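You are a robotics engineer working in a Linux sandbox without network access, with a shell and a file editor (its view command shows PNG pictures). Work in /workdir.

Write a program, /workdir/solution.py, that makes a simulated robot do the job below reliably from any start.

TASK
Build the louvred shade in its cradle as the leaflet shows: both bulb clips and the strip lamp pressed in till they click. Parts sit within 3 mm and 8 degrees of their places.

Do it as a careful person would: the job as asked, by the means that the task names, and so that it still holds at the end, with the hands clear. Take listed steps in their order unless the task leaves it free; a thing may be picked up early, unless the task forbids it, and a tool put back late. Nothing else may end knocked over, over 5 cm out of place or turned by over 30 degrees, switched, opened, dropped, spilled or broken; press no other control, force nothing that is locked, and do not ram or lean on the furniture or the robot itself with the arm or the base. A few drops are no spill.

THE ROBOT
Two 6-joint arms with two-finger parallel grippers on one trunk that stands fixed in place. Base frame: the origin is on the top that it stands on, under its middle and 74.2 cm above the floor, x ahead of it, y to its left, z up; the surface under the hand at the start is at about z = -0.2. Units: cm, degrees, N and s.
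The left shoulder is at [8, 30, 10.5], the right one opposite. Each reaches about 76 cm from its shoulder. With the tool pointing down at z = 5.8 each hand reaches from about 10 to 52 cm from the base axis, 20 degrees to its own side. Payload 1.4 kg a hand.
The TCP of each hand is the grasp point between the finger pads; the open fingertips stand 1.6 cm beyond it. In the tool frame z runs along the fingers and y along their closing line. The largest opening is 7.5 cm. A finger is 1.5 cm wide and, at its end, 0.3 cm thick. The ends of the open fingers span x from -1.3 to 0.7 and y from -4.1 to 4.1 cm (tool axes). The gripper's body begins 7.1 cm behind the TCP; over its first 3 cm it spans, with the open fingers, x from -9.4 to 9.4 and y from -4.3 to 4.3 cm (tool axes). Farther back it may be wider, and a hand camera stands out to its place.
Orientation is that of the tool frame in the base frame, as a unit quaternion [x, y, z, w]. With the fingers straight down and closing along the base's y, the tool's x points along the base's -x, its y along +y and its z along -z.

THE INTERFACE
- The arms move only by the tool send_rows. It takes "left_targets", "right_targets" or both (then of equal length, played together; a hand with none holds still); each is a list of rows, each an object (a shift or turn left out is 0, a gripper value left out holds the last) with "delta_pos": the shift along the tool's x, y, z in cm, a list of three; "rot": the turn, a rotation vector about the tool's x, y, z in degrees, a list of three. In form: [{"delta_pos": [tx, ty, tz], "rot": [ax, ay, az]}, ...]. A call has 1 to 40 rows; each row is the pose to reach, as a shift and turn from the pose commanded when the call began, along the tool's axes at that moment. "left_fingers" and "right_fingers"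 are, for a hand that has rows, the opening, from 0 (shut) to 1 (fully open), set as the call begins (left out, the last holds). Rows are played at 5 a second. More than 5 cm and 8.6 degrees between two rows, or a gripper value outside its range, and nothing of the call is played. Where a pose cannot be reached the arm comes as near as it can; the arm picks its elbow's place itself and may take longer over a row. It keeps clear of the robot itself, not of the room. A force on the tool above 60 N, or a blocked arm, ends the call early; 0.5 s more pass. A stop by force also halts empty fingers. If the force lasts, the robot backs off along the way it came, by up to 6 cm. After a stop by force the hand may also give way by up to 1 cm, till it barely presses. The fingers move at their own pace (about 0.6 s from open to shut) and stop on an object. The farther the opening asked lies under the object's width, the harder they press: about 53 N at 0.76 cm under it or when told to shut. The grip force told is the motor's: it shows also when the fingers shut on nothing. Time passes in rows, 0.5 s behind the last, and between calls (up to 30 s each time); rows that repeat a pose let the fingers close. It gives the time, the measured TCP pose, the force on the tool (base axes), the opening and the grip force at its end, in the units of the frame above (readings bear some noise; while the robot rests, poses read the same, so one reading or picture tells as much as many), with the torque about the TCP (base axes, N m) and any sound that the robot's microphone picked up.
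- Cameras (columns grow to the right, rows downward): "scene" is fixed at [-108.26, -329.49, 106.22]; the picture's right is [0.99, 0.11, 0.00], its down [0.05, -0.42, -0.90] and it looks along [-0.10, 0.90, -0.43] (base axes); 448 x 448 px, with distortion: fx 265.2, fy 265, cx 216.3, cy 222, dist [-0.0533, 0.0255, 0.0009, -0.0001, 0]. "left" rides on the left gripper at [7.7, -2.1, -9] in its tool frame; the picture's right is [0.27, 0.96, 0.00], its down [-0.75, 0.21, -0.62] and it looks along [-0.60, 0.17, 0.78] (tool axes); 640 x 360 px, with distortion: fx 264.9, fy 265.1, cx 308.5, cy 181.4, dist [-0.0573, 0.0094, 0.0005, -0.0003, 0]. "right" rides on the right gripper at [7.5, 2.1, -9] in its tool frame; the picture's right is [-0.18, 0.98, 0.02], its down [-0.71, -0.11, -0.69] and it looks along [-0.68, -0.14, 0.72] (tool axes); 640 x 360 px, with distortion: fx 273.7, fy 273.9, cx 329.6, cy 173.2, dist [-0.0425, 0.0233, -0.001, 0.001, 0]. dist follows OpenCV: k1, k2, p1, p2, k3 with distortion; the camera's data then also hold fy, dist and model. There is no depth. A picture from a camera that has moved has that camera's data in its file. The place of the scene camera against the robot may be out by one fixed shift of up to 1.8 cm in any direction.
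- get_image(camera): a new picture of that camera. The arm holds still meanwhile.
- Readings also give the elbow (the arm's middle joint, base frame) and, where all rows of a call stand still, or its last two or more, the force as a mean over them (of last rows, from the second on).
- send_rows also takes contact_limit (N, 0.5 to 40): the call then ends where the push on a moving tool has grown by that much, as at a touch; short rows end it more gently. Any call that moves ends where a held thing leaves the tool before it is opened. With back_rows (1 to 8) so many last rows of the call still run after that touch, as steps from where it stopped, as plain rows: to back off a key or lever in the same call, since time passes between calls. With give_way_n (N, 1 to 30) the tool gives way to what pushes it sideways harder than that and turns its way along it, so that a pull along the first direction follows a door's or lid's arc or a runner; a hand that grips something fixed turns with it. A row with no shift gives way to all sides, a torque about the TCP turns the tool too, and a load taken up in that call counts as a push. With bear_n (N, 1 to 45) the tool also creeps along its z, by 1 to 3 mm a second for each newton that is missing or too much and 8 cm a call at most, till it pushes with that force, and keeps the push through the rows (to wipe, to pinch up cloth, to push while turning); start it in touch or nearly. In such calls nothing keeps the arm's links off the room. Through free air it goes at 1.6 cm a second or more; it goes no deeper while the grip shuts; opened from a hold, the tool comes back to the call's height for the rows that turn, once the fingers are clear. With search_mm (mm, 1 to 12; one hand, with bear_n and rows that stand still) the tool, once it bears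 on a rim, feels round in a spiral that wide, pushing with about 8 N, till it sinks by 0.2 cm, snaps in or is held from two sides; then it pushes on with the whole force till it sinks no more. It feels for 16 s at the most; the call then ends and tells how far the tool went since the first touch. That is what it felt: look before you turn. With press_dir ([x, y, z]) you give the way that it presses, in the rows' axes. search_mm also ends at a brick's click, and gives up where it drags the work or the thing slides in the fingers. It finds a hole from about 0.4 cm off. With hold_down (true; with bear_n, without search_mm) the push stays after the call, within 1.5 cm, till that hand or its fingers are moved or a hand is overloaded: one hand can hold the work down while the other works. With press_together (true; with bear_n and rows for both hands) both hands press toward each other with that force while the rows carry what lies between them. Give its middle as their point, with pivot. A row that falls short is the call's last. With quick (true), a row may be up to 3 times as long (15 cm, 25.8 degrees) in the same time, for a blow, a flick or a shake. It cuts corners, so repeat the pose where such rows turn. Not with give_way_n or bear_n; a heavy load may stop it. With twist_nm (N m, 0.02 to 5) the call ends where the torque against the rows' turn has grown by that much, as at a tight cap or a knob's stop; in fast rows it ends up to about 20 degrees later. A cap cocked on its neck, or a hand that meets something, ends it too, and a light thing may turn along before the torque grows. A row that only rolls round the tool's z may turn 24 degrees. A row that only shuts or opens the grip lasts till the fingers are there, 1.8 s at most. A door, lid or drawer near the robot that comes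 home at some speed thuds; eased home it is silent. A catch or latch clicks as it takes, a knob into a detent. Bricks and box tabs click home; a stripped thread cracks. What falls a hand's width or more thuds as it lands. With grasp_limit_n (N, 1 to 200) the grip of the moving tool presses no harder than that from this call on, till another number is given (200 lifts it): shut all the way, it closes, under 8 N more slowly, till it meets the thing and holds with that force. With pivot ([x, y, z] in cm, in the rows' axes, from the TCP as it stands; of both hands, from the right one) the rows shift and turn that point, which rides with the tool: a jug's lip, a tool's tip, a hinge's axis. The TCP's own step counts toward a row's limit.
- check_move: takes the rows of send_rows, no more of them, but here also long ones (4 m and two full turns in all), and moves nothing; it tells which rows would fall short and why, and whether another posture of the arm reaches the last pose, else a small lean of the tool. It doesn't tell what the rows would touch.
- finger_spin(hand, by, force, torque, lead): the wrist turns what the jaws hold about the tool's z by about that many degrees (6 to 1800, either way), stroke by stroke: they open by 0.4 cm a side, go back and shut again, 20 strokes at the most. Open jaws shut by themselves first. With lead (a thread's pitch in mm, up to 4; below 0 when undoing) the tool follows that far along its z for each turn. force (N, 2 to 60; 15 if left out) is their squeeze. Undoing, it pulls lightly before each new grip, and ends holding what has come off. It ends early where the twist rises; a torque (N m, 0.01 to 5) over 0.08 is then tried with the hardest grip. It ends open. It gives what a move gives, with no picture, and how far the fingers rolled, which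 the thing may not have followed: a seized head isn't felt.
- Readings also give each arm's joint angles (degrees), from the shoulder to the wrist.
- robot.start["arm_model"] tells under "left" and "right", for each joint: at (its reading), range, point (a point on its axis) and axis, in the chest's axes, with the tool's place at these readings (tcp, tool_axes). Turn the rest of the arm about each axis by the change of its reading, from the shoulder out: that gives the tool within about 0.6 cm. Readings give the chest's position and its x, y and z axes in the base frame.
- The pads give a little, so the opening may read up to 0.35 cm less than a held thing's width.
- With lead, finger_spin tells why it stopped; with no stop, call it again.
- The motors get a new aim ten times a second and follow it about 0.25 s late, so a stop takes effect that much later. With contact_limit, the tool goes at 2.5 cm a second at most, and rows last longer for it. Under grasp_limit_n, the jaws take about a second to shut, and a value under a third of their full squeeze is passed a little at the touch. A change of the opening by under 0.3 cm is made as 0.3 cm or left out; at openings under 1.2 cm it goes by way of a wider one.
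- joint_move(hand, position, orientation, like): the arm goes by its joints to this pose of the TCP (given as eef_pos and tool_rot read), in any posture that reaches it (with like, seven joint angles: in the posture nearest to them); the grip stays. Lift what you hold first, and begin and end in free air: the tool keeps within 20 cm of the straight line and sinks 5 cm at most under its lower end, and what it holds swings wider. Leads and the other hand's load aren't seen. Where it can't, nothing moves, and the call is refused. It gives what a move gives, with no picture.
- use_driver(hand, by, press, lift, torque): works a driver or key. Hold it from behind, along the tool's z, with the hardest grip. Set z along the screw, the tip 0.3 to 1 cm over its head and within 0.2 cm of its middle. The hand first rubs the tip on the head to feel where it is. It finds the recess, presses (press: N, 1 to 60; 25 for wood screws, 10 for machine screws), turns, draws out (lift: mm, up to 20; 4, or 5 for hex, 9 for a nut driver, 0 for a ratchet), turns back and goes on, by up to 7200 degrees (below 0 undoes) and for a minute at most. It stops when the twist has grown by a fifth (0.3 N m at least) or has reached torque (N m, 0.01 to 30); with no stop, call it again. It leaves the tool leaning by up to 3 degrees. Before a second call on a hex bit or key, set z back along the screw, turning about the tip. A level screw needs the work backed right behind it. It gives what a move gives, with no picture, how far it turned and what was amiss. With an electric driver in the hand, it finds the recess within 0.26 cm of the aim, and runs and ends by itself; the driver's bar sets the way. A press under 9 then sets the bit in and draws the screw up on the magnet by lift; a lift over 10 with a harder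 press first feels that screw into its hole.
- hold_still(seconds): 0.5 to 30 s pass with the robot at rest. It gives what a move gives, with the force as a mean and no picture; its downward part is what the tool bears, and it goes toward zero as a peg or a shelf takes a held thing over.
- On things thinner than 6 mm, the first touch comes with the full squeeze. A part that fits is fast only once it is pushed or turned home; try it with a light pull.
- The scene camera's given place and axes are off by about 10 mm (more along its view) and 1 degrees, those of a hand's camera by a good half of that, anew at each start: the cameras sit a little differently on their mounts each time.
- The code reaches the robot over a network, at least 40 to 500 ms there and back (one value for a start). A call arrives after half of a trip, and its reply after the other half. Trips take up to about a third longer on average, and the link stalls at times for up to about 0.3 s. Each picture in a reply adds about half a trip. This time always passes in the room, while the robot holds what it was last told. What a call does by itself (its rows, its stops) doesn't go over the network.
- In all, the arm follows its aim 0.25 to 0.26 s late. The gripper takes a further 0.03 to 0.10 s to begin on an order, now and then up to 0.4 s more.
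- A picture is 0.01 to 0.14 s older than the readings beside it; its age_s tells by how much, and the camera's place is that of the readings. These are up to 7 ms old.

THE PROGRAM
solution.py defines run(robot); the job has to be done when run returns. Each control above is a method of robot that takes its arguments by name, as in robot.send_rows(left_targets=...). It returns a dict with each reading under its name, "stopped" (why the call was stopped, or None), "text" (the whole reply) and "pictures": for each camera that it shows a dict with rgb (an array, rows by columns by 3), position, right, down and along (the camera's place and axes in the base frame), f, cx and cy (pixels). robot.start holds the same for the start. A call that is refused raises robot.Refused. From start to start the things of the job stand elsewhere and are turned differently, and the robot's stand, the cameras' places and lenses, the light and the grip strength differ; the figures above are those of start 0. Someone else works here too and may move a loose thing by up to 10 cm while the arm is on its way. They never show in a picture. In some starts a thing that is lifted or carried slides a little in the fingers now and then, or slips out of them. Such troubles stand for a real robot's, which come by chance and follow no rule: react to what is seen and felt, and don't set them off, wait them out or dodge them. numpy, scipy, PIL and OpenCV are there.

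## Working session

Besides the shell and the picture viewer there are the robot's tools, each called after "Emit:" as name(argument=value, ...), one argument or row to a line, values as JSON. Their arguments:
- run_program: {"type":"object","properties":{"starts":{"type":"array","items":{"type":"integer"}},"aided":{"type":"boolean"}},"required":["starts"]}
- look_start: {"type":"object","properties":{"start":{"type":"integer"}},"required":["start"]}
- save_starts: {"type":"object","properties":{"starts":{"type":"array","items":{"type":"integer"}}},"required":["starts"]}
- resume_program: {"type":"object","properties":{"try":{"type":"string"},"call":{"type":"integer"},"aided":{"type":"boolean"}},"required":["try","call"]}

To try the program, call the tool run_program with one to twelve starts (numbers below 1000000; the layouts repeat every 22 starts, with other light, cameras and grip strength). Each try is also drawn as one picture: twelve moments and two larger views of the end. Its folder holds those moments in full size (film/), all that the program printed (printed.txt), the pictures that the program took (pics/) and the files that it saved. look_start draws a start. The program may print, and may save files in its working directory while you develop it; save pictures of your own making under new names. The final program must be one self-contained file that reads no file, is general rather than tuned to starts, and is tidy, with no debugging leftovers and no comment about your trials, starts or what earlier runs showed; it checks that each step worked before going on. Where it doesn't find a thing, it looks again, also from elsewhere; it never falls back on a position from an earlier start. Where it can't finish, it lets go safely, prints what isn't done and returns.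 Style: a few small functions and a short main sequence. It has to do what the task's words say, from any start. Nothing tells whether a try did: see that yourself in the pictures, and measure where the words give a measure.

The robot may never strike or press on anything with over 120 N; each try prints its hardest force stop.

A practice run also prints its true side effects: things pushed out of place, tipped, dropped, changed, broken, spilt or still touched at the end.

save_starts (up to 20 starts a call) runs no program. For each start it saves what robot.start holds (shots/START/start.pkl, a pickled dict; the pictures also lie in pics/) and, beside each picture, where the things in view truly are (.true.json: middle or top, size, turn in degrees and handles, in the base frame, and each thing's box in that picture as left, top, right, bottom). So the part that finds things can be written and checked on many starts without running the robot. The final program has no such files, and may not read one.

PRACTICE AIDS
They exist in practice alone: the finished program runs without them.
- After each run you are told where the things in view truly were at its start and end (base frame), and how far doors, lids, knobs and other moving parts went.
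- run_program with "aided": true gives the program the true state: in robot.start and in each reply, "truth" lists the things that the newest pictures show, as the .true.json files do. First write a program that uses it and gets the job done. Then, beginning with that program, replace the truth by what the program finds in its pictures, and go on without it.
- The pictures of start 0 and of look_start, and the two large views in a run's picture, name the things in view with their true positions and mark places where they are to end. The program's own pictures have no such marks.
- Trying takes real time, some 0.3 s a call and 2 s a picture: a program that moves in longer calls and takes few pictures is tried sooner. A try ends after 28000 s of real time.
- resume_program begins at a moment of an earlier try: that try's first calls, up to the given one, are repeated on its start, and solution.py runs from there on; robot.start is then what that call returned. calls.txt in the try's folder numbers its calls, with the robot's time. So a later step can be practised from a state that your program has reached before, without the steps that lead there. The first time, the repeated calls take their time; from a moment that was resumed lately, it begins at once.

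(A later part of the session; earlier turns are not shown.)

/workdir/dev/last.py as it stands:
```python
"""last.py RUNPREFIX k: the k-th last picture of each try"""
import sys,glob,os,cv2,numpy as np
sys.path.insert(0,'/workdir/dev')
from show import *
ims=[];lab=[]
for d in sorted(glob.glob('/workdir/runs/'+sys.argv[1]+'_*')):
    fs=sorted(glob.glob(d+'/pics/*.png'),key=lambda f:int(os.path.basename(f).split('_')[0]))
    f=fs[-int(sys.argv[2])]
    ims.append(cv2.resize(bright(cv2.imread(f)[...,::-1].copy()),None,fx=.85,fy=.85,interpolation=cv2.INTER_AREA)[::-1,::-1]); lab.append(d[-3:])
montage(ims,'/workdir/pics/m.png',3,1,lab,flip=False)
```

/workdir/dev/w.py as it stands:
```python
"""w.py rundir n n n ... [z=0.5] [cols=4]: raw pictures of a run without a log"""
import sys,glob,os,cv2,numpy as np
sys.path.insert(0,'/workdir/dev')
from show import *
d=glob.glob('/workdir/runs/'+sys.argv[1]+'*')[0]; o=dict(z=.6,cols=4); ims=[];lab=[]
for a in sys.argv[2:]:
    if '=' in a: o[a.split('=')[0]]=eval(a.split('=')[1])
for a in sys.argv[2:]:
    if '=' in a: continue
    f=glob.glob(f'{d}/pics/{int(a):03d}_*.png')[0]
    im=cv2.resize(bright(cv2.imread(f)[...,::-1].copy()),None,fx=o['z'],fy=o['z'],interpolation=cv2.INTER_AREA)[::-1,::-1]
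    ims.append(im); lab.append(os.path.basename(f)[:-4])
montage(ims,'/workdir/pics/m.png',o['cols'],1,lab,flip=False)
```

View /workdir/pics/m.png

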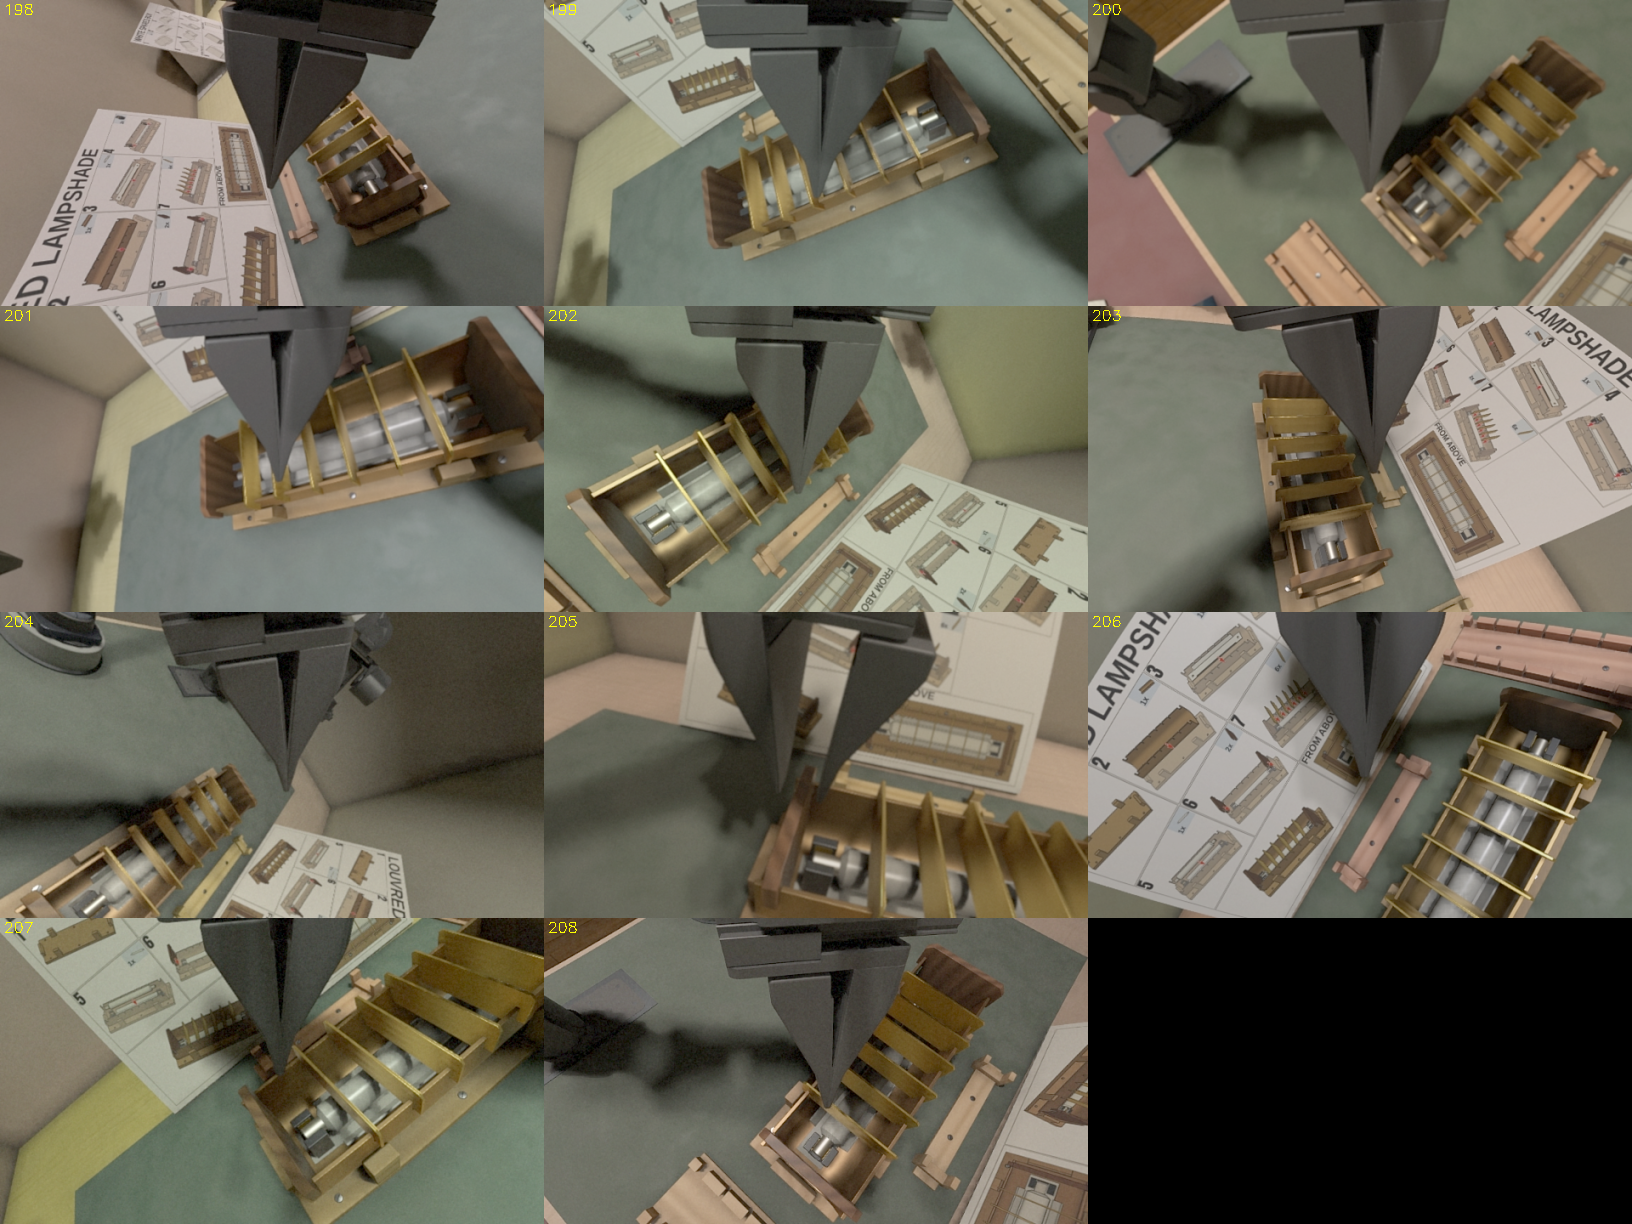

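Emit:
run_program(
  starts=[209,210,211,212,213,214,215,216,217,218,219],
)

```text
start 209: the program ran to its end; ended at 960 s after 522 calls; force stops 0; side effects: none; picture: runs/044_start209/film.png
truly, at the start (base frame, cm): slotted trough middle [31.6, 22.9, 2.7], turned 28.0 degrees; reflector strip middle [25.1, -8.5, 0.6], turned -106.0 degrees; brass louvre middle [34.9, -32.7, 1.8], turned -6.0 degrees; brass louvre middle [37.9, -33.0, 1.8], turned -6.0 degrees; brass louvre middle [40.7, -33.2, 1.8], turned -6.0 degrees; brass louvre middle [43.8, -33.6, 1.8], turned -6.0 degrees; brass louvre middle [46.6, -33.8, 1.8], turned -6.0 degrees; walnut end cheek middle [28.9, -32.0, 3.6], turned -6.0 degrees; walnut end cheek middle [49.7, -34.1, 3.6], turned -6.0 degrees; bulb clip middle [26.8, -23.2, 0.8], turned 136.0 degrees; bulb clip middle [44.7, -23.0, 0.8], turned 98.0 degrees; strip lamp middle [49.3, 13.8, 1.2], turned 90.0 degrees; dimmer packet middle [31.8, -52.1, 1.3], turned -10.0 degrees; leaflet middle [64.5, -6.9, 13.2], turned -95.0 degrees; white spares box inner wall middle [28.9, -61.2, 0.1], turned to 0.0 degrees (shut 90.0, open 0.0); white spares box wall top middle [28.4, -63.8, 0.1], turned to 0.0 degrees (shut 90.0, open 0.0)
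truly, at the end (base frame, cm): slotted trough middle [38.2, -8.8, 3.9], turned -96.0 degrees; reflector strip middle [38.2, -8.8, 2.1], turned -96.0 degrees; brass louvre middle [37.7, -13.6, 6.5], turned 84.0 degrees; brass louvre middle [38.1, -10.4, 6.5], turned 84.0 degrees; brass louvre middle [37.3, -16.8, 6.5], turned 84.0 degrees; brass louvre middle [38.3, -7.2, 6.5], turned 84.0 degrees; brass louvre middle [38.6, -4.1, 6.5], turned 84.0 degrees; brass louvre middle [39.1, -0.9, 6.5], turned 84.0 degrees; walnut end cheek middle [39.6, 4.1, 4.8], turned 84.0 degrees; walnut end cheek middle [36.8, -21.8, 4.8], turned 84.0 degrees; bulb clip middle [37.1, -19.7, 3.0], turned -96.0 degrees; bulb clip middle [39.3, 2.1, 3.0], turned 84.0 degrees; strip lamp middle [38.2, -8.8, 3.6], turned 84.0 degrees; dimmer packet middle [31.8, -52.1, 1.3], turned -10.0 degrees; white spares box inner wall middle [28.9, -61.2, 0.1], turned to 0.0 degrees (shut 90.0, open 0.0); white spares box wall top middle [28.4, -63.8, 0.1], turned to 0.0 degrees (shut 90.0, open 0.0)
truly, parts that move: white spares box inner wall turns from 90 (shut) to 0 (open) degrees: 0 at the start, 0 to 0 on the way, 0 at the end; white spares box wall top turns from 90 (shut) to 0 (open) degrees: 0 at the start, 0 to 0 on the way, 0 at the end; white spares box right front ear turns from 90 (shut) to 0 (open) degrees: -0 at the start, -0 to -0 on the way, -0 at the end; white spares box front wall turns from 90 (shut) to 0 (open) degrees: -0 at the start, -0 to -0 on the way, -0 at the end; white spares box left front ear turns from 90 (shut) to 0 (open) degrees: -0 at the start, -0 to -0 on the way, -0 at the end
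The shade is built.

start 210: the program ran to its end; ended at 1079 s after 515 calls; force stops 0; side effects: none; picture: runs/044_start210/film.png
truly, at the start (base frame, cm): 
truly, at the end (base frame, cm): 
The shade is built.

start 211: the program ran to its end; ended at 1015 s after 542 calls; force stops 0; side effects: none; picture: runs/044_start211/film.png
truly, at the start (base frame, cm): slotted trough middle [26.5, 30.2, 2.3], turned 94.0 degrees; brass louvre middle [35.2, -26.2, 1.3], turned 5.0 degrees; brass louvre middle [38.2, -25.9, 1.3], turned 5.0 degrees; brass louvre middle [41.0, -25.6, 1.3], turned 5.0 degrees; brass louvre middle [43.7, -25.4, 1.3], turned 5.0 degrees; brass louvre middle [46.7, -25.1, 1.3], turned 5.0 degrees; brass louvre middle [49.4, -24.8, 1.3], turned 5.0 degrees; walnut end cheek middle [32.4, -26.4, 3.1], turned 5.0 degrees; walnut end cheek middle [52.4, -24.5, 3.1], turned 5.0 degrees; bulb clip middle [46.4, -13.0, 0.4], turned 122.0 degrees; strip lamp middle [47.9, 2.2, 1.7], turned -85.0 degrees; dimmer packet middle [27.6, -43.2, 5.0], turned -56.0 degrees; white spares box inner wall middle [40.4, -48.1, -0.3], turned to 0.0 degrees (shut 90.0, open 0.0); white spares box wall top middle [40.2, -50.7, -0.3], turned to 0.0 degrees (shut 90.0, open 0.0); white spares box front wall middle [40.0, -53.4, -0.3], turned to -0.0 degrees (shut 90.0, open 0.0); white spares box left front ear middle [53.0, -54.0, -0.3], turned to -0.0 degrees (shut 90.0, open 0.0)
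truly, at the end (base frame, cm): slotted trough middle [36.7, -2.0, 3.4], turned 95.0 degrees; brass louvre middle [37.1, -6.6, 5.8], turned 95.0 degrees; brass louvre middle [36.6, -0.5, 5.8], turned -85.0 degrees; brass louvre middle [37.3, -9.6, 5.8], turned 96.0 degrees; brass louvre middle [36.8, -3.6, 5.8], turned 95.0 degrees; brass louvre middle [36.3, 2.5, 5.8], turned 95.0 degrees; brass louvre middle [35.9, 5.6, 5.8], turned 95.0 degrees; walnut end cheek middle [35.5, 10.5, 4.3], turned -85.0 degrees; walnut end cheek middle [37.8, -14.5, 4.3], turned 96.0 degrees; strip lamp middle [36.7, -2.0, 3.1], turned -85.0 degrees; dimmer packet middle [27.6, -43.2, 5.0], turned -56.0 degrees; white spares box right front ear middle [27.1, -52.3, -0.3], turned to -0.0 degrees (shut 90.0, open 0.0); white spares box inner wall middle [40.4, -48.1, -0.3], turned to 0.0 degrees (shut 90.0, open 0.0); white spares box wall top middle [40.2, -50.7, -0.3], turned to 0.0 degrees (shut 90.0, open 0.0); white spares box front wall middle [40.0, -53.4, -0.3], turned to -0.0 degrees (shut 90.0, open 0.0); white spares box right side middle [26.5, -61.5, -0.3], turned to 0.0 degrees (shut 90.0, open 0.0)
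truly, parts that move: white spares box inner wall turns from 90 (shut) to 0 (open) degrees: 0 at the start, 0 to 0 on the way, 0 at the end; white spares box wall top turns from 90 (shut) to 0 (open) degrees: 0 at the start, 0 to 0 on the way, 0 at the end; white spares box front wall turns from 90 (shut) to 0 (open) degrees: -0 at the start, -0 to -0 on the way, -0 at the end; white spares box left front ear turns from 90 (shut) to 0 (open) degrees: -0 at the start, -0 to -0 on the way, -0 at the end; white spares box right side turns from 90 (shut) to 0 (open) degrees: 0 at the start, 0 to 0 on the way, 0 at the end; white spares box right front ear turns from 90 (shut) to 0 (open) degrees: -0 at the start, -0 to -0 on the way, -0 at the end; white spares box back wall turns from 90 (shut) to 0 (open) degrees: -0 at the start, -0 to -0 on the way, -0 at the end; white spares box left side turns from 90 (shut) to 0 (open) degrees: 0 at the start, 0 to 0 on the way, 0 at the end
The shade is built.

start 212: the program ran to its end; ended at 1174 s after 554 calls; force stops 0; side effects: none; picture: runs/044_start212/film.png
truly, at the start (base frame, cm): slotted trough middle [32.6, 66.0, 2.0], turned 174.0 degrees; reflector strip middle [31.7, 44.4, -0.3], turned 89.0 degrees; brass louvre middle [37.8, 9.4, 1.0], turned -5.0 degrees; brass louvre middle [40.9, 9.2, 1.0], turned -5.0 degrees; brass louvre middle [43.9, 8.9, 1.0], turned -5.0 degrees; brass louvre middle [47.0, 8.7, 1.0], turned -5.0 degrees; brass louvre middle [50.2, 8.4, 1.0], turned -5.0 degrees; walnut end cheek middle [31.4, 10.0, 2.9], turned -5.0 degrees; walnut end cheek middle [53.4, 8.1, 2.9], turned -5.0 degrees; strip lamp middle [52.8, 35.3, 1.4], turned -95.0 degrees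; white spares box left side middle [39.1, -32.4, -0.8], turned to 0.0 degrees (shut 90.0, open 0.0); white spares box left front ear middle [38.1, -23.2, -0.8], turned to -0.0 degrees (shut 90.0, open 0.0); white spares box left back ear middle [40.0, -41.3, -0.8], turned to 0.0 degrees (shut 90.0, open 0.0); white spares box middle [26.1, -33.7, -0.8], turned -174.0 degrees; white spares box front wall middle [25.2, -24.7, -0.8], turned to -0.0 degrees (shut 90.0, open 0.0); white spares box wall top middle [24.9, -22.0, -0.8], turned to 0.0 degrees (shut 90.0, open 0.0)
truly, at the end (base frame, cm): slotted trough middle [40.9, 33.4, 3.2], turned 85.0 degrees; reflector strip middle [40.9, 33.4, 1.3], turned 85.0 degrees; brass louvre middle [40.1, 25.0, 5.9], turned 85.0 degrees; brass louvre middle [41.0, 35.0, 5.9], turned 85.0 degrees; brass louvre middle [40.8, 31.7, 5.9], turned 85.0 degrees; brass louvre middle [40.4, 28.3, 5.9], turned 85.0 degrees; brass louvre middle [41.3, 38.4, 5.9], turned 85.0 degrees; brass louvre middle [41.5, 41.7, 5.9], turned 85.0 degrees; walnut end cheek middle [39.7, 19.7, 4.2], turned 86.0 degrees; walnut end cheek middle [42.1, 47.1, 4.2], turned 85.0 degrees; bulb clip middle [41.9, 44.9, 2.3], turned -95.0 degrees; strip lamp middle [40.9, 33.4, 2.9], turned -95.0 degrees; white spares box middle [26.1, -33.7, -0.8], turned -174.0 degrees; white spares box back wall middle [27.1, -42.7, -0.8], turned to -0.0 degrees (shut 90.0, open 0.0); white spares box right side middle [13.2, -35.0, -0.8], turned to 0.0 degrees (shut 90.0, open 0.0); white spares box front wall middle [25.2, -24.7, -0.8], turned to -0.0 degrees (shut 90.0, open 0.0)
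truly, parts that move: white spares box left side turns from 90 (shut) to 0 (open) degrees: 0 at the start, 0 to 0 on the way, 0 at the end; white spares box left front ear turns from 90 (shut) to 0 (open) degrees: -0 at the start, -0 to -0 on the way, -0 at the end; white spares box left back ear turns from 90 (shut) to 0 (open) degrees: 0 at the start, 0 to 0 on the way, 0 at the end; white spares box front wall turns from 90 (shut) to 0 (open) degrees: -0 at the start, -0 to -0 on the way, -0 at the end; white spares box wall top turns from 90 (shut) to 0 (open) degrees: 0 at the start, 0 to 0 on the way, 0 at the end; white spares box right side turns from 90 (shut) to 0 (open) degrees: 0 at the start, 0 to 0 on the way, 0 at the end; white spares box back wall turns from 90 (shut) to 0 (open) degrees: -0 at the start, -0 to -0 on the way, -0 at the end; white spares box inner wall turns from 90 (shut) to 0 (open) degrees: 0 at the start, 0 to 0 on the way, 0 at the end
trough: it is not where it was
The shade is built.

start 213: the program ran to its end; ended at 1140 s after 523 calls; force stops 0; side effects: none; picture: runs/044_start213/film.png
truly, at the start (base frame, cm): slotted trough middle [34.5, 24.4, 2.5], turned 97.0 degrees; brass louvre middle [35.3, -32.4, 1.5], turned -3.0 degrees; brass louvre middle [38.4, -32.6, 1.5], turned -3.0 degrees; brass louvre middle [41.5, -32.7, 1.5], turned -3.0 degrees; walnut end cheek middle [22.8, -31.8, 3.4], turned -3.0 degrees; walnut end cheek middle [44.8, -32.9, 3.4], turned -3.0 degrees; strip lamp middle [42.9, -5.7, 1.9], turned -93.0 degrees; dimmer packet middle [27.0, -45.3, 1.0], turned 21.0 degrees; leaflet middle [56.9, -5.2, 12.8], turned -92.0 degrees; white spares box inner wall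 middle [26.2, -54.4, -0.3], turned to 0.0 degrees (shut 90.0, open 0.0); white spares box left front ear middle [37.4, -62.8, -0.3], turned to -0.0 degrees (shut 90.0, open 0.0); white spares box middle [22.4, -68.3, -0.3], turned 164.0 degrees
truly, at the end (base frame, cm): slotted trough middle [31.3, -8.2, 3.8], turned 87.0 degrees; reflector strip middle [31.3, -8.2, 1.9], turned -93.0 degrees; brass louvre middle [30.9, -16.6, 6.4], turned 88.0 degrees; brass louvre middle [31.0, -13.2, 6.4], turned 87.0 degrees; brass louvre middle [31.2, -9.9, 6.4], turned 88.0 degrees; brass louvre middle [31.7, 0.1, 6.4], turned 87.0 degrees; brass louvre middle [31.5, -3.2, 6.4], turned 87.0 degrees; brass louvre middle [31.3, -6.5, 6.4], turned 87.0 degrees; walnut end cheek middle [30.7, -22.0, 4.7], turned 87.0 degrees; walnut end cheek middle [32.0, 5.5, 4.7], turned 88.0 degrees; bulb clip middle [31.9, 3.3, 2.8], turned 86.0 degrees; bulb clip middle [30.8, -19.7, 2.8], turned -92.0 degrees; strip lamp middle [31.3, -8.2, 3.4], turned -93.0 degrees; dimmer packet middle [27.0, -45.3, 1.0], turned 21.0 degrees; white spares box inner wall middle [26.2, -54.4, -0.3], turned to 0.0 degrees (shut 90.0, open 0.0); white spares box left front ear middle [37.4, -62.8, -0.3], turned to -0.0 degrees (shut 90.0, open 0.0)
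truly, parts that move: white spares box inner wall turns from 90 (shut) to 0 (open) degrees: 0 at the start, 0 to 0 on the way, 0 at the end; white spares box left front ear turns from 90 (shut) to 0 (open) degrees: -0 at the start, -0 to -0 on the way, -0 at the end; white spares box right front ear turns from 90 (shut) to 0 (open) degrees: -0 at the start, -0 to -0 on the way, -0 at the end; white spares box wall top turns from 90 (shut) to 0 (open) degrees: 0 at the start, 0 to 0 on the way, 0 at the end; white spares box front wall turns from 90 (shut) to 0 (open) degrees: -0 at the start, -0 to -0 on the way, -0 at the end; white spares box back wall turns from 90 (shut) to 0 (open) degrees: -0 at the start, -0 to -0 on the way, -0 at the end; white spares box right side turns from 90 (shut) to 0 (open) degrees: 0 at the start, 0 to 0 on the way, 0 at the end
The shade is built.

start 214: the program ran to its end; ended at 1075 s after 574 calls; force stops 0; side effects: none; picture: runs/044_start214/film.png
truly, at the start (base frame, cm): slotted trough middle [30.2, 26.2, 2.1], turned 71.0 degrees; reflector strip middle [18.7, -5.9, 0.0], turned -47.0 degrees; brass louvre middle [34.4, -29.2, 1.2], turned 2.0 degrees; brass louvre middle [37.4, -29.1, 1.2], turned 2.0 degrees; brass louvre middle [40.4, -29.0, 1.2], turned 2.0 degrees; brass louvre middle [43.2, -28.8, 1.2], turned 2.0 degrees; brass louvre middle [46.3, -28.7, 1.2], turned 2.0 degrees; brass louvre middle [49.1, -28.6, 1.2], turned 2.0 degrees; walnut end cheek middle [31.3, -27.8, 3.0], turned 3.0 degrees; walnut end cheek middle [52.1, -28.5, 3.0], turned 2.0 degrees; strip lamp middle [48.7, -1.6, 1.5], turned -88.0 degrees; dimmer packet middle [36.1, -43.8, 0.7], turned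 -42.0 degrees; white spares box inner wall middle [32.9, -53.9, -0.5], turned to 0.0 degrees (shut 90.0, open 0.0); white spares box wall top middle [33.0, -56.5, -0.5], turned to 0.0 degrees (shut 90.0, open 0.0); white spares box left front ear middle [46.1, -58.6, -0.5], turned to -0.0 degrees (shut 90.0, open 0.0); white spares box front wall middle [33.1, -59.2, -0.5], turned to -0.0 degrees (shut 90.0, open 0.0)
truly, at the end (base frame, cm): slotted trough middle [37.3, -5.1, 3.3], turned -88.0 degrees; reflector strip middle [37.3, -5.1, 1.5], turned -88.0 degrees; brass louvre middle [37.3, -6.7, 5.8], turned 92.0 degrees; brass louvre middle [37.4, -9.9, 5.8], turned 92.0 degrees; brass louvre middle [37.5, -13.0, 5.8], turned 92.0 degrees; brass louvre middle [37.2, -3.5, 5.8], turned -88.0 degrees; brass louvre middle [37.1, 2.8, 5.8], turned 92.0 degrees; brass louvre middle [37.1, -0.4, 5.8], turned 92.0 degrees; walnut end cheek middle [36.8, 7.8, 4.2], turned -87.0 degrees; walnut end cheek middle [37.8, -18.1, 4.2], turned -88.0 degrees; bulb clip middle [36.9, 5.8, 2.4], turned -88.0 degrees; strip lamp middle [37.3, -5.1, 3.0], turned -88.0 degrees; dimmer packet middle [36.1, -43.8, 0.7], turned -42.0 degrees; white spares box inner wall middle [32.9, -53.9, -0.5], turned to 0.0 degrees (shut 90.0, open 0.0); white spares box wall top middle [33.0, -56.5, -0.5], turned to 0.0 degrees (shut 90.0, open 0.0); white spares box right front ear middle [20.1, -59.4, -0.5], turned to -0.0 degrees (shut 90.0, open 0.0)
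truly, parts that move: white spares box inner wall turns from 90 (shut) to 0 (open) degrees: 0 at the start, 0 to 0 on the way, 0 at the end; white spares box wall top turns from 90 (shut) to 0 (open) degrees: 0 at the start, 0 to 0 on the way, 0 at the end; white spares box left front ear turns from 90 (shut) to 0 (open) degrees: -0 at the start, -0 to -0 on the way, -0 at the end; white spares box front wall turns from 90 (shut) to 0 (open) degrees: -0 at the start, -0 to -0 on the way, -0 at the end; white spares box right side turns from 90 (shut) to 0 (open) degrees: 0 at the start, 0 to 0 on the way, 0 at the end; white spares box right front ear turns from 90 (shut) to 0 (open) degrees: -0 at the start, -0 to -0 on the way, -0 at the end; white spares box left side turns from 90 (shut) to 0 (open) degrees: 0 at the start, 0 to 0 on the way, 0 at the end
The shade is built.

start 215: the program ran to its end; ended at 1264 s after 571 calls; force stops 0; side effects: none; picture: runs/044_start215/film.png
truly, at the start (base frame, cm): slotted trough middle [40.1, 29.0, 2.3], turned 68.0 degrees; reflector strip middle [15.3, -7.1, 0.0], turned 84.0 degrees; brass louvre middle [33.0, -30.0, 1.3], turned 0.0 degrees; brass louvre middle [36.4, -30.1, 1.3], turned 0.0 degrees; brass louvre middle [39.5, -30.1, 1.3], turned 0.0 degrees; brass louvre middle [42.5, -30.1, 1.3], turned 0.0 degrees; brass louvre middle [45.8, -30.1, 1.3], turned 0.0 degrees; brass louvre middle [48.8, -30.1, 1.3], turned 0.0 degrees; walnut end cheek middle [30.0, -30.0, 3.2], turned 0.0 degrees; walnut end cheek middle [52.0, -30.1, 3.2], turned 0.0 degrees; bulb clip middle [46.6, -20.0, 0.3], turned 123.0 degrees; strip lamp middle [49.2, -3.1, 1.7], turned -90.0 degrees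; dimmer packet middle [33.8, -43.9, 0.7], turned -136.0 degrees; white spares box left front ear middle [42.6, -56.5, -0.5], turned to -0.0 degrees (shut 90.0, open 0.0); white spares box inner wall middle [28.6, -55.6, -0.5], turned to 0.0 degrees (shut 90.0, open 0.0); white spares box wall top middle [29.5, -58.1, -0.5], turned to 0.0 degrees (shut 90.0, open 0.0)
truly, at the end (base frame, cm): slotted trough middle [37.5, -6.0, 3.5], turned -90.0 degrees; reflector strip middle [37.5, -6.1, 1.6], turned 90.0 degrees; brass louvre middle [37.4, -11.1, 6.2], turned 90.0 degrees; brass louvre middle [37.4, -7.7, 6.2], turned 90.0 degrees; brass louvre middle [37.4, -4.3, 6.2], turned 90.0 degrees; brass louvre middle [37.4, -14.4, 6.2], turned 90.0 degrees; brass louvre middle [37.5, -1.0, 6.2], turned 90.0 degrees; brass louvre middle [37.5, 2.4, 6.2], turned 90.0 degrees; walnut end cheek middle [37.6, 7.7, 4.5], turned 90.0 degrees; walnut end cheek middle [37.4, -19.8, 4.5], turned 90.0 degrees; bulb clip middle [37.6, 5.6, 2.6], turned 90.0 degrees; strip lamp middle [37.5, -6.0, 3.2], turned -90.0 degrees; dimmer packet middle [33.8, -43.9, 0.7], turned -136.0 degrees; white spares box inner wall middle [28.6, -55.6, -0.5], turned to 0.0 degrees (shut 90.0, open 0.0); white spares box wall top middle [29.5, -58.1, -0.5], turned to 0.0 degrees (shut 90.0, open 0.0); white spares box front wall middle [30.3, -60.7, -0.5], turned to -0.0 degrees (shut 90.0, open 0.0)
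truly, parts that move: white spares box left front ear turns from 90 (shut) to 0 (open) degrees: -0 at the start, -0 to -0 on the way, -0 at the end; white spares box inner wall turns from 90 (shut) to 0 (open) degrees: 0 at the start, 0 to 0 on the way, 0 at the end; white spares box wall top turns from 90 (shut) to 0 (open) degrees: 0 at the start, 0 to 0 on the way, 0 at the end; white spares box front wall turns from 90 (shut) to 0 (open) degrees: -0 at the start, -0 to -0 on the way, -0 at the end; white spares box right side turns from 90 (shut) to 0 (open) degrees: 0 at the start, 0 to 0 on the way, 0 at the end; white spares box right front ear turns from 90 (shut) to 0 (open) degrees: -0 at the start, -0 to -0 on the way, -0 at the end; white spares box left side turns from 90 (shut) to 0 (open) degrees: 0 at the start, 0 to 0 on the way, 0 at the end
The shade is built.

start 216: the program ran to its end; ended at 1078 s after 550 calls; force stops 0; side effects: none; picture: runs/044_start216/film.png
truly, at the start (base frame, cm): slotted trough middle [33.0, 18.6, 2.3], turned -5.0 degrees; reflector strip middle [18.5, -6.7, 0.2], turned 68.0 degrees; brass louvre middle [35.7, -31.8, 1.3], turned -3.0 degrees; brass louvre middle [38.7, -31.9, 1.3], turned -3.0 degrees; brass louvre middle [41.6, -32.1, 1.3], turned -3.0 degrees; brass louvre middle [44.8, -32.3, 1.3], turned -3.0 degrees; brass louvre middle [47.6, -32.5, 1.3], turned -3.0 degrees; walnut end cheek middle [29.5, -31.4, 3.2], turned -3.0 degrees; walnut end cheek middle [50.7, -32.7, 3.2], turned -3.0 degrees; bulb clip middle [40.2, -42.1, 0.4], turned 43.0 degrees; strip lamp middle [49.6, -5.6, 1.7], turned -93.0 degrees; dimmer packet middle [31.3, -47.2, 0.9], turned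 -52.0 degrees; leaflet middle [62.5, -5.7, 12.7], turned -93.0 degrees; white spares box inner wall middle [39.8, -62.9, -0.4], turned to 0.0 degrees (shut 90.0, open 0.0); white spares box front wall middle [36.4, -67.0, -0.4], turned to -0.0 degrees (shut 90.0, open 0.0); white spares box right side middle [20.6, -65.7, -0.4], turned to 0.0 degrees (shut 90.0, open 0.0)
truly, at the end (base frame, cm): slotted trough middle [38.1, -7.9, 3.5], turned -94.0 degrees; reflector strip middle [38.1, -7.9, 1.7], turned 86.0 degrees; brass louvre middle [37.7, -12.7, 6.1], turned 86.0 degrees; brass louvre middle [37.9, -9.5, 6.1], turned 87.0 degrees; brass louvre middle [37.5, -16.0, 6.1], turned 86.0 degrees; brass louvre middle [38.1, -6.3, 6.1], turned 86.0 degrees; brass louvre middle [38.3, -3.1, 6.1], turned 86.0 degrees; brass louvre middle [38.5, 0.2, 6.1], turned 86.0 degrees; walnut end cheek middle [38.9, 5.4, 4.4], turned -93.0 degrees; walnut end cheek middle [37.2, -21.1, 4.4], turned 87.0 degrees; bulb clip middle [38.8, 3.2, 2.6], turned 86.0 degrees; bulb clip middle [37.3, -19.0, 2.6], turned 87.0 degrees; strip lamp middle [38.1, -7.9, 3.2], turned -94.0 degrees; dimmer packet middle [31.3, -47.2, 0.9], turned -52.0 degrees; white spares box right side middle [20.6, -65.7, -0.4], turned to 0.0 degrees (shut 90.0, open 0.0); white spares box inner wall middle [39.8, -62.9, -0.4], turned to 0.0 degrees (shut 90.0, open 0.0)
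truly, parts that move: white spares box inner wall turns from 90 (shut) to 0 (open) degrees: 0 at the start, 0 to 0 on the way, 0 at the end; white spares box front wall turns from 90 (shut) to 0 (open) degrees: -0 at the start, -0 to -0 on the way, -0 at the end; white spares box right side turns from 90 (shut) to 0 (open) degrees: 0 at the start, 0 to 0 on the way, 0 at the end; white spares box right front ear turns from 90 (shut) to 0 (open) degrees: -0 at the start, -0 to -0 on the way, -0 at the end; white spares box back wall turns from 90 (shut) to 0 (open) degrees: -0 at the start, -0 to -0 on the way, -0 at the end; white spares box wall top turns from 90 (shut) to 0 (open) degrees: 0 at the start, 0 to 0 on the way, 0 at the end; white spares box left front ear turns from 90 (shut) to 0 (open) degrees: -0 at the start, -0 to -0 on the way, -0 at the end
The shade is built.

start 217: the program ran to its end; ended at 1140 s after 543 calls; force stops 0; side effects: none; picture: runs/044_start217/film.png
truly, at the start (base frame, cm): slotted trough middle [29.9, 22.5, 2.0], turned 2.0 degrees; brass louvre middle [35.8, -28.4, 1.1], turned 3.0 degrees; brass louvre middle [38.9, -28.2, 1.1], turned 3.0 degrees; brass louvre middle [42.0, -28.1, 1.1], turned 3.0 degrees; brass louvre middle [44.8, -28.0, 1.1], turned 3.0 degrees; brass louvre middle [48.0, -27.8, 1.1], turned 3.0 degrees; brass louvre middle [50.9, -27.7, 1.1], turned 3.0 degrees; walnut end cheek middle [32.8, -28.5, 2.9], turned 3.0 degrees; walnut end cheek middle [54.0, -27.6, 2.9], turned 3.0 degrees; bulb clip middle [49.5, -17.8, 0.1], turned 158.0 degrees; strip lamp middle [50.3, -0.7, 1.5], turned -87.0 degrees; dimmer packet middle [34.8, -42.6, 0.6], turned 25.0 degrees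; white spares box inner wall middle [34.5, -55.4, -0.6], turned to 0.0 degrees (shut 90.0, open 0.0); white spares box wall top middle [34.4, -58.0, -0.6], turned to 0.0 degrees (shut 90.0, open 0.0); white spares box front wall middle [34.3, -60.7, -0.6], turned to -0.0 degrees (shut 90.0, open 0.0); white spares box left front ear middle [47.3, -60.9, -0.6], turned to -0.0 degrees (shut 90.0, open 0.0)
truly, at the end (base frame, cm): slotted trough middle [38.8, -4.3, 3.2], turned -87.0 degrees; reflector strip middle [38.8, -4.4, 1.4], turned 93.0 degrees; brass louvre middle [38.9, -9.2, 5.8], turned 93.0 degrees; brass louvre middle [38.7, -2.7, 5.8], turned -87.0 degrees; brass louvre middle [39.1, -12.4, 5.8], turned 93.0 degrees; brass louvre middle [38.9, -6.0, 5.8], turned 93.0 degrees; brass louvre middle [38.5, 0.5, 5.8], turned 93.0 degrees; brass louvre middle [38.4, 3.7, 5.8], turned 92.0 degrees; walnut end cheek middle [38.2, 8.9, 4.2], turned 92.0 degrees; walnut end cheek middle [39.4, -17.5, 4.2], turned 93.0 degrees; bulb clip middle [38.3, 6.8, 2.4], turned 93.0 degrees; bulb clip middle [39.3, -15.4, 2.4], turned -87.0 degrees; strip lamp middle [38.8, -4.3, 2.9], turned -88.0 degrees; dimmer packet middle [34.8, -42.6, 0.6], turned 25.0 degrees; white spares box inner wall middle [34.5, -55.4, -0.6], turned to 0.0 degrees (shut 90.0, open 0.0); white spares box wall top middle [34.4, -58.0, -0.6], turned to 0.0 degrees (shut 90.0, open 0.0)
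truly, parts that move: white spares box inner wall turns from 90 (shut) to 0 (open) degrees: 0 at the start, 0 to 0 on the way, 0 at the end; white spares box wall top turns from 90 (shut) to 0 (open) degrees: 0 at the start, 0 to 0 on the way, 0 at the end; white spares box front wall turns from 90 (shut) to 0 (open) degrees: -0 at the start, -0 to -0 on the way, -0 at the end; white spares box left front ear turns from 90 (shut) to 0 (open) degrees: -0 at the start, -0 to -0 on the way, -0 at the end; white spares box right side turns from 90 (shut) to 0 (open) degrees: 0 at the start, 0 to 0 on the way, 0 at the end; white spares box right front ear turns from 90 (shut) to 0 (open) degrees: -0 at the start, -0 to -0 on the way, -0 at the end
The shade is built.

start 218: the program ran to its end; ended at 998 s after 545 calls; force stops 0; side effects: none; picture: runs/044_start218/film.png
truly, at the start (base frame, cm): slotted trough middle [26.7, 56.7, 2.0], turned 20.0 degrees; reflector strip middle [18.3, 34.5, 0.0], turned -97.0 degrees; brass louvre middle [39.1, 11.2, 1.1], turned 7.0 degrees; brass louvre middle [42.0, 11.5, 1.1], turned 7.0 degrees; brass louvre middle [44.8, 11.9, 1.1], turned 7.0 degrees; walnut end cheek middle [47.8, 12.2, 2.9], turned 7.0 degrees; strip lamp middle [42.7, 38.8, 1.5], turned -83.0 degrees; white spares box front wall middle [34.0, -24.8, -0.5], turned to -0.0 degrees (shut 90.0, open 0.0); white spares box middle [33.8, -33.8, -0.5], turned 178.0 degrees; white spares box left front ear middle [47.0, -24.9, -0.5], turned to -0.0 degrees (shut 90.0, open 0.0); white spares box left side middle [46.8, -34.2, -0.5], turned to 0.0 degrees (shut 90.0, open 0.0); white spares box wall top middle [34.1, -22.1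, -0.5], turned to 0.0 degrees (shut 90.0, open 0.0); white spares box inner wall middle [34.2, -19.4, -0.5], turned to 0.0 degrees (shut 90.0, open 0.0); white spares box back wall middle [33.5, -42.8, -0.5], turned to -0.0 degrees (shut 90.0, open 0.0); leaflet middle [55.7, 41.4, 12.6], turned -82.0 degrees; white spares box left back ear middle [46.5, -43.1, -0.5], turned to 0.0 degrees (shut 90.0, open 0.0)
truly, at the end (base frame, cm): slotted trough middle [31.5, 34.5, 3.2], turned -83.0 degrees; reflector strip middle [31.5, 34.6, 1.4], turned -83.0 degrees; brass louvre middle [32.4, 26.9, 5.6], turned 96.0 degrees; brass louvre middle [32.0, 30.0, 5.6], turned 97.0 degrees; brass louvre middle [31.6, 33.0, 5.6], turned 97.0 degrees; brass louvre middle [30.6, 42.2, 5.6], turned 97.0 degrees; brass louvre middle [31.3, 36.0, 5.6], turned 97.0 degrees; brass louvre middle [31.0, 39.1, 5.6], turned 97.0 degrees; walnut end cheek middle [33.0, 22.0, 4.0], turned 96.0 degrees; walnut end cheek middle [30.0, 47.1, 4.0], turned 97.0 degrees; bulb clip middle [32.7, 24.0, 2.3], turned -83.0 degrees; bulb clip middle [30.2, 45.1, 2.3], turned 96.0 degrees; strip lamp middle [31.5, 34.5, 2.8], turned -83.0 degrees; white spares box right side middle [20.7, -33.4, -0.5], turned to 0.0 degrees (shut 90.0, open 0.0); white spares box middle [33.8, -33.8, -0.5], turned 178.0 degrees; white spares box back wall middle [33.5, -42.8, -0.5], turned to -0.0 degrees (shut 90.0, open 0.0)
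truly, parts that move: white spares box front wall turns from 90 (shut) to 0 (open) degrees: -0 at the start, -0 to -0 on the way, -0 at the end; white spares box left front ear turns from 90 (shut) to 0 (open) degrees: -0 at the start, -0 to -0 on the way, -0 at the end; white spares box left side turns from 90 (shut) to 0 (open) degrees: 0 at the start, 0 to 0 on the way, 0 at the end; white spares box wall top turns from 90 (shut) to 0 (open) degrees: 0 at the start, 0 to 0 on the way, 0 at the end; white spares box inner wall turns from 90 (shut) to 0 (open) degrees: 0 at the start, 0 to 0 on the way, 0 at the end; white spares box back wall turns from 90 (shut) to 0 (open) degrees: -0 at the start, -0 to -0 on the way, -0 at the end; white spares box left back ear turns from 90 (shut) to 0 (open) degrees: 0 at the start, 0 to 0 on the way, 0 at the end; white spares box right side turns from 90 (shut) to 0 (open) degrees: 0 at the start, 0 to 0 on the way, 0 at the end
The shade is built.

start 219: the program ran to its end; ended at 1290 s after 552 calls; force stops 0; side effects: none; picture: runs/044_start219/film.png
truly, at the start (base frame, cm): slotted trough middle [47.9, 34.5, 2.1], turned 152.0 degrees; reflector strip middle [25.6, 13.9, -0.2], turned -137.0 degrees; brass louvre middle [26.4, -13.8, 1.1], turned -46.0 degrees; brass louvre middle [28.6, -16.1, 1.1], turned -46.0 degrees; walnut end cheek middle [15.3, -2.2, 3.1], turned -46.0 degrees; walnut end cheek middle [30.9, -18.5, 3.1], turned -46.0 degrees; strip lamp middle [48.1, 2.6, 1.5], turned -136.0 degrees; dimmer packet middle [6.1, -11.3, 0.6], turned -68.0 degrees; leaflet middle [57.7, -7.6, 12.4], turned -136.0 degrees; white spares box left side middle [-3.9, -33.9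, -0.7], turned to 0.0 degrees (shut 90.0, open 0.0); leaflet middle [4.9, -57.9, 12.4], turned -136.0 degrees
truly, at the end (base frame, cm): slotted trough middle [38.0, 8.7, 3.4], turned 43.0 degrees; reflector strip middle [38.0, 8.6, 1.5], turned 43.0 degrees; brass louvre middle [39.2, 9.9, 6.1], turned 43.0 degrees; brass louvre middle [41.7, 12.2, 6.1], turned 43.0 degrees; brass louvre middle [36.7, 7.5, 6.1], turned 43.0 degrees; brass louvre middle [34.2, 5.2, 6.1], turned 43.0 degrees; brass louvre middle [31.8, 2.7, 6.1], turned 43.0 degrees; brass louvre middle [44.2, 14.6, 6.1], turned 43.0 degrees; walnut end cheek middle [48.3, 18.3, 4.4], turned 43.0 degrees; walnut end cheek middle [27.7, -1.0, 4.4], turned 43.0 degrees; bulb clip middle [29.4, 0.6, 2.5], turned 43.0 degrees; bulb clip middle [46.6, 16.8, 2.5], turned -137.0 degrees; strip lamp middle [38.0, 8.7, 3.1], turned -137.0 degrees; leaflet middle [4.9, -57.9, 12.4], turned -136.0 degrees; white spares box left side middle [-3.9, -33.9, -0.7], turned to 0.0 degrees (shut 90.0, open 0.0); dimmer packet middle [6.1, -11.3, 0.6], turned -68.0 degrees
truly, parts that move: white spares box left side turns from 90 (shut) to 0 (open) degrees: 0 at the start, 0 to 0 on the way, 0 at the end; white spares box front wall turns from 90 (shut) to 0 (open) degrees: -0 at the start, -0 to -0 on the way, -0 at the end; white spares box inner wall turns from 90 (shut) to 0 (open) degrees: 0 at the start, 0 to 0 on the way, 0 at the end; white spares box back wall turns from 90 (shut) to 0 (open) degrees: -0 at the start, -0 to -0 on the way, -0 at the end; white spares box left front ear turns from 90 (shut) to 0 (open) degrees: -0 at the start, -0 to -0 on the way, -0 at the end; white spares box left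 back ear turns from 90 (shut) to 0 (open) degrees: 0 at the start, 0 to 0 on the way, 0 at the end; white spares box wall top turns from 90 (shut) to 0 (open) degrees: 0 at the start, 0 to 0 on the way, 0 at the end
reflector: stopped in row 7 (left hand): the held thing left the tool; the commanded pose is now the measured one
The shade is built.
```

```bash
cd /workdir && python dev/last.py 044 2 && cp pics/m.png pics/m2.png; ls runs/043_start205/pics/*.png | sed 's/.*\///; s/.png//; s/_right/r/; s/_left/l/' | sort -n | tr '\n' ' '
```

```text
000_scene 000l 000r 008l 010l 013l 015l 018l 020l 023l 026l 028l 031l 034l 036l 039l 041l 044l 048r 050r 053r 055r 058r 060r 063r 066r 068r 071r 074r 076r 079r 081r 084r 089r 093l 095l 100l 102l 103r 107l 108r 115l 116r 120r 123r 127r 129r 130l 134r 135l 147l 148r 152r 154r 158r 161r 167r 171r 173r 177r 179r 180l 184r 185l 201r 203r 208r 210r 216r 221l 223l 227l 230l 236l 239l 241l 246l 248l 249r 252l 253r 275r 277r 282r 284r 285l 289r 290l 302r 305r 309r 311r 312l 315r 316l 327l 328r 330r 332r 336r 338r 339l 343r 344l 358r 359l 367r 368l 378r 379l 385r 386l 391r 392l 399r 400l 408r 409l 426r 427l 444r 445l 461r 462l 465r 466l 474l 475r 477r 479r 483r 485r 486l 489r 490l 504l 505r 507r 509r 513r 515r 516l 520r 521l 534r 535l 552l 553r 555r 557r 561r 563r 564l 567r 568l 584l 585r 587r 589r 593r 595r 596l 599r 600l 612l 613r 615r 617r 621r 623r 624l 627r 628l 635l 636r 639r 642r 644r 646r 648r 650r 654r 656r 657l 660r 661l 666r 667l 680r 681l 695l 696r 699r 701r 703r 705r 708r 710r 712r 714r 715l 716r 718r 720r 722r 724r 727l 729l 734l 736l 737r 741l 742r 752l 753r 761l 762r 
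```

View /workdir/pics/m2.png

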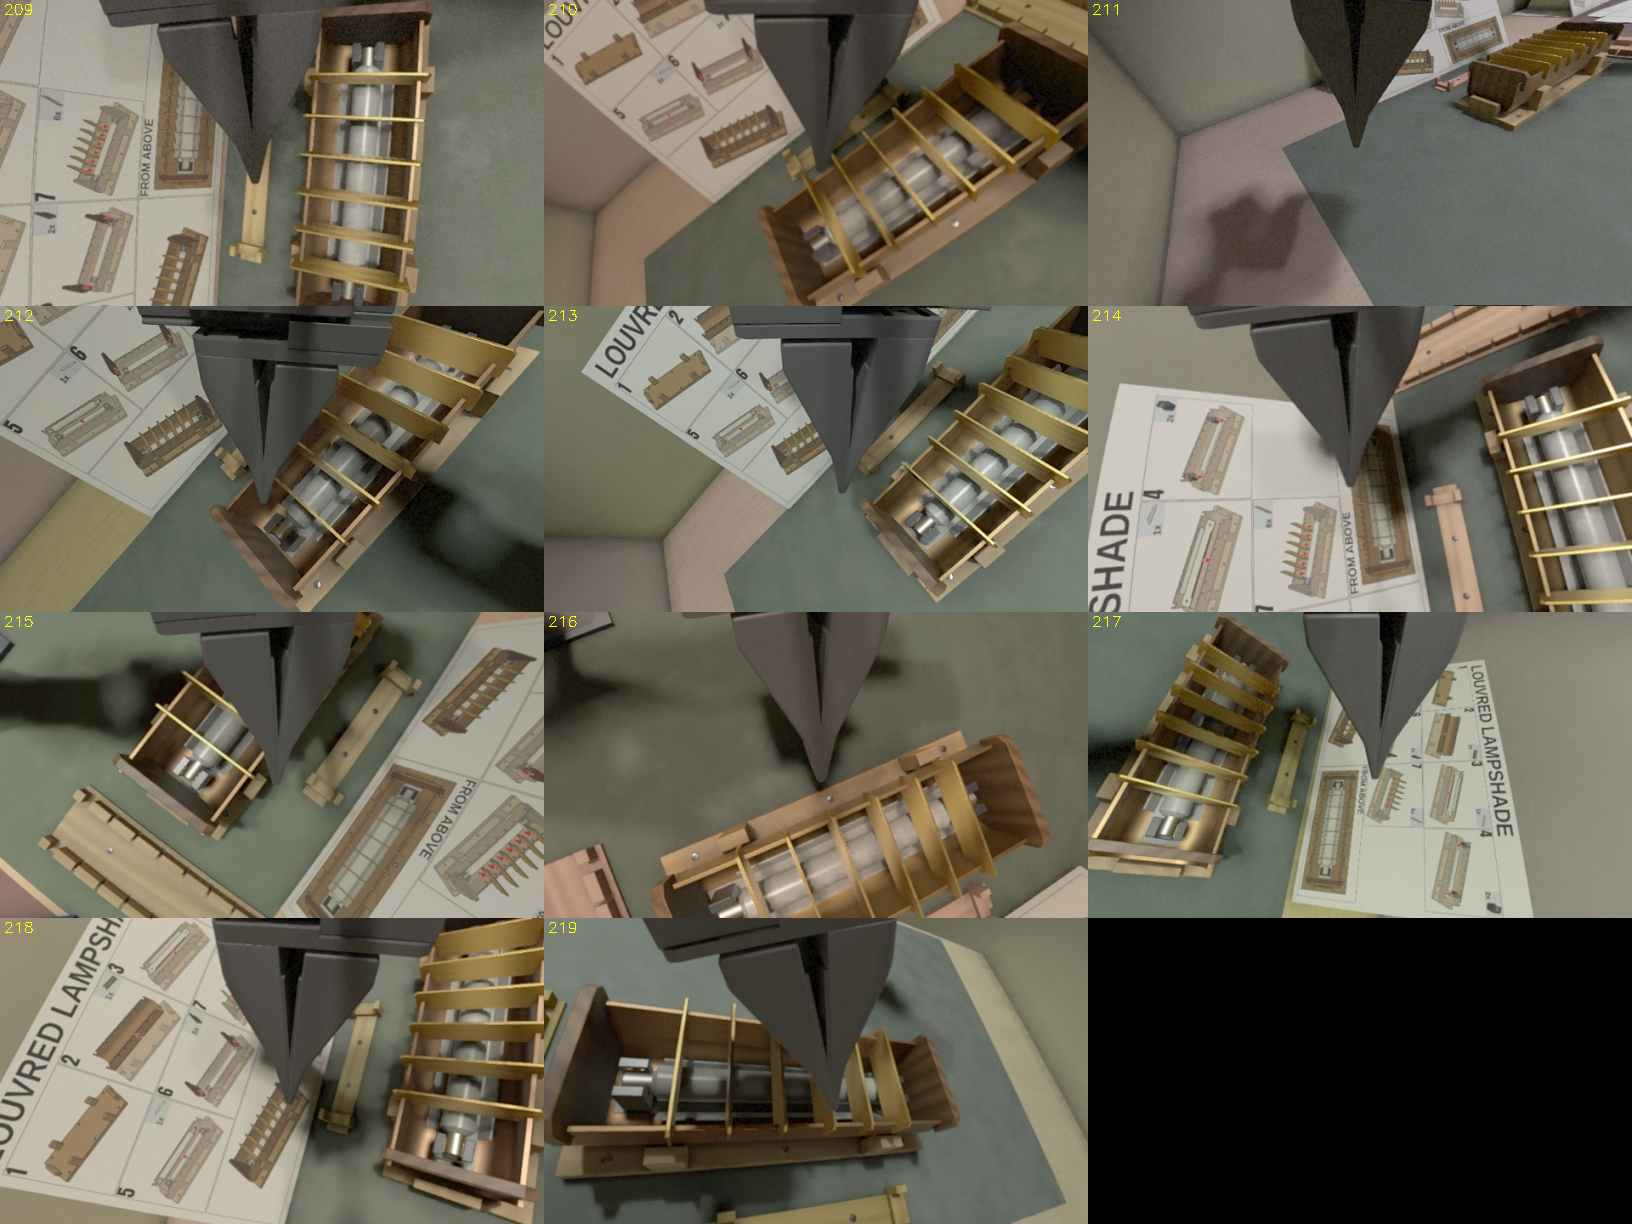

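```bash
cd /workdir && python dev/w.py 043_start205 327 328 474 475 699 701 703 705 708 710 712 714 715 716 718 720 722 724 727 729 z=0.62 cols=4
```

```text
(no output)
```

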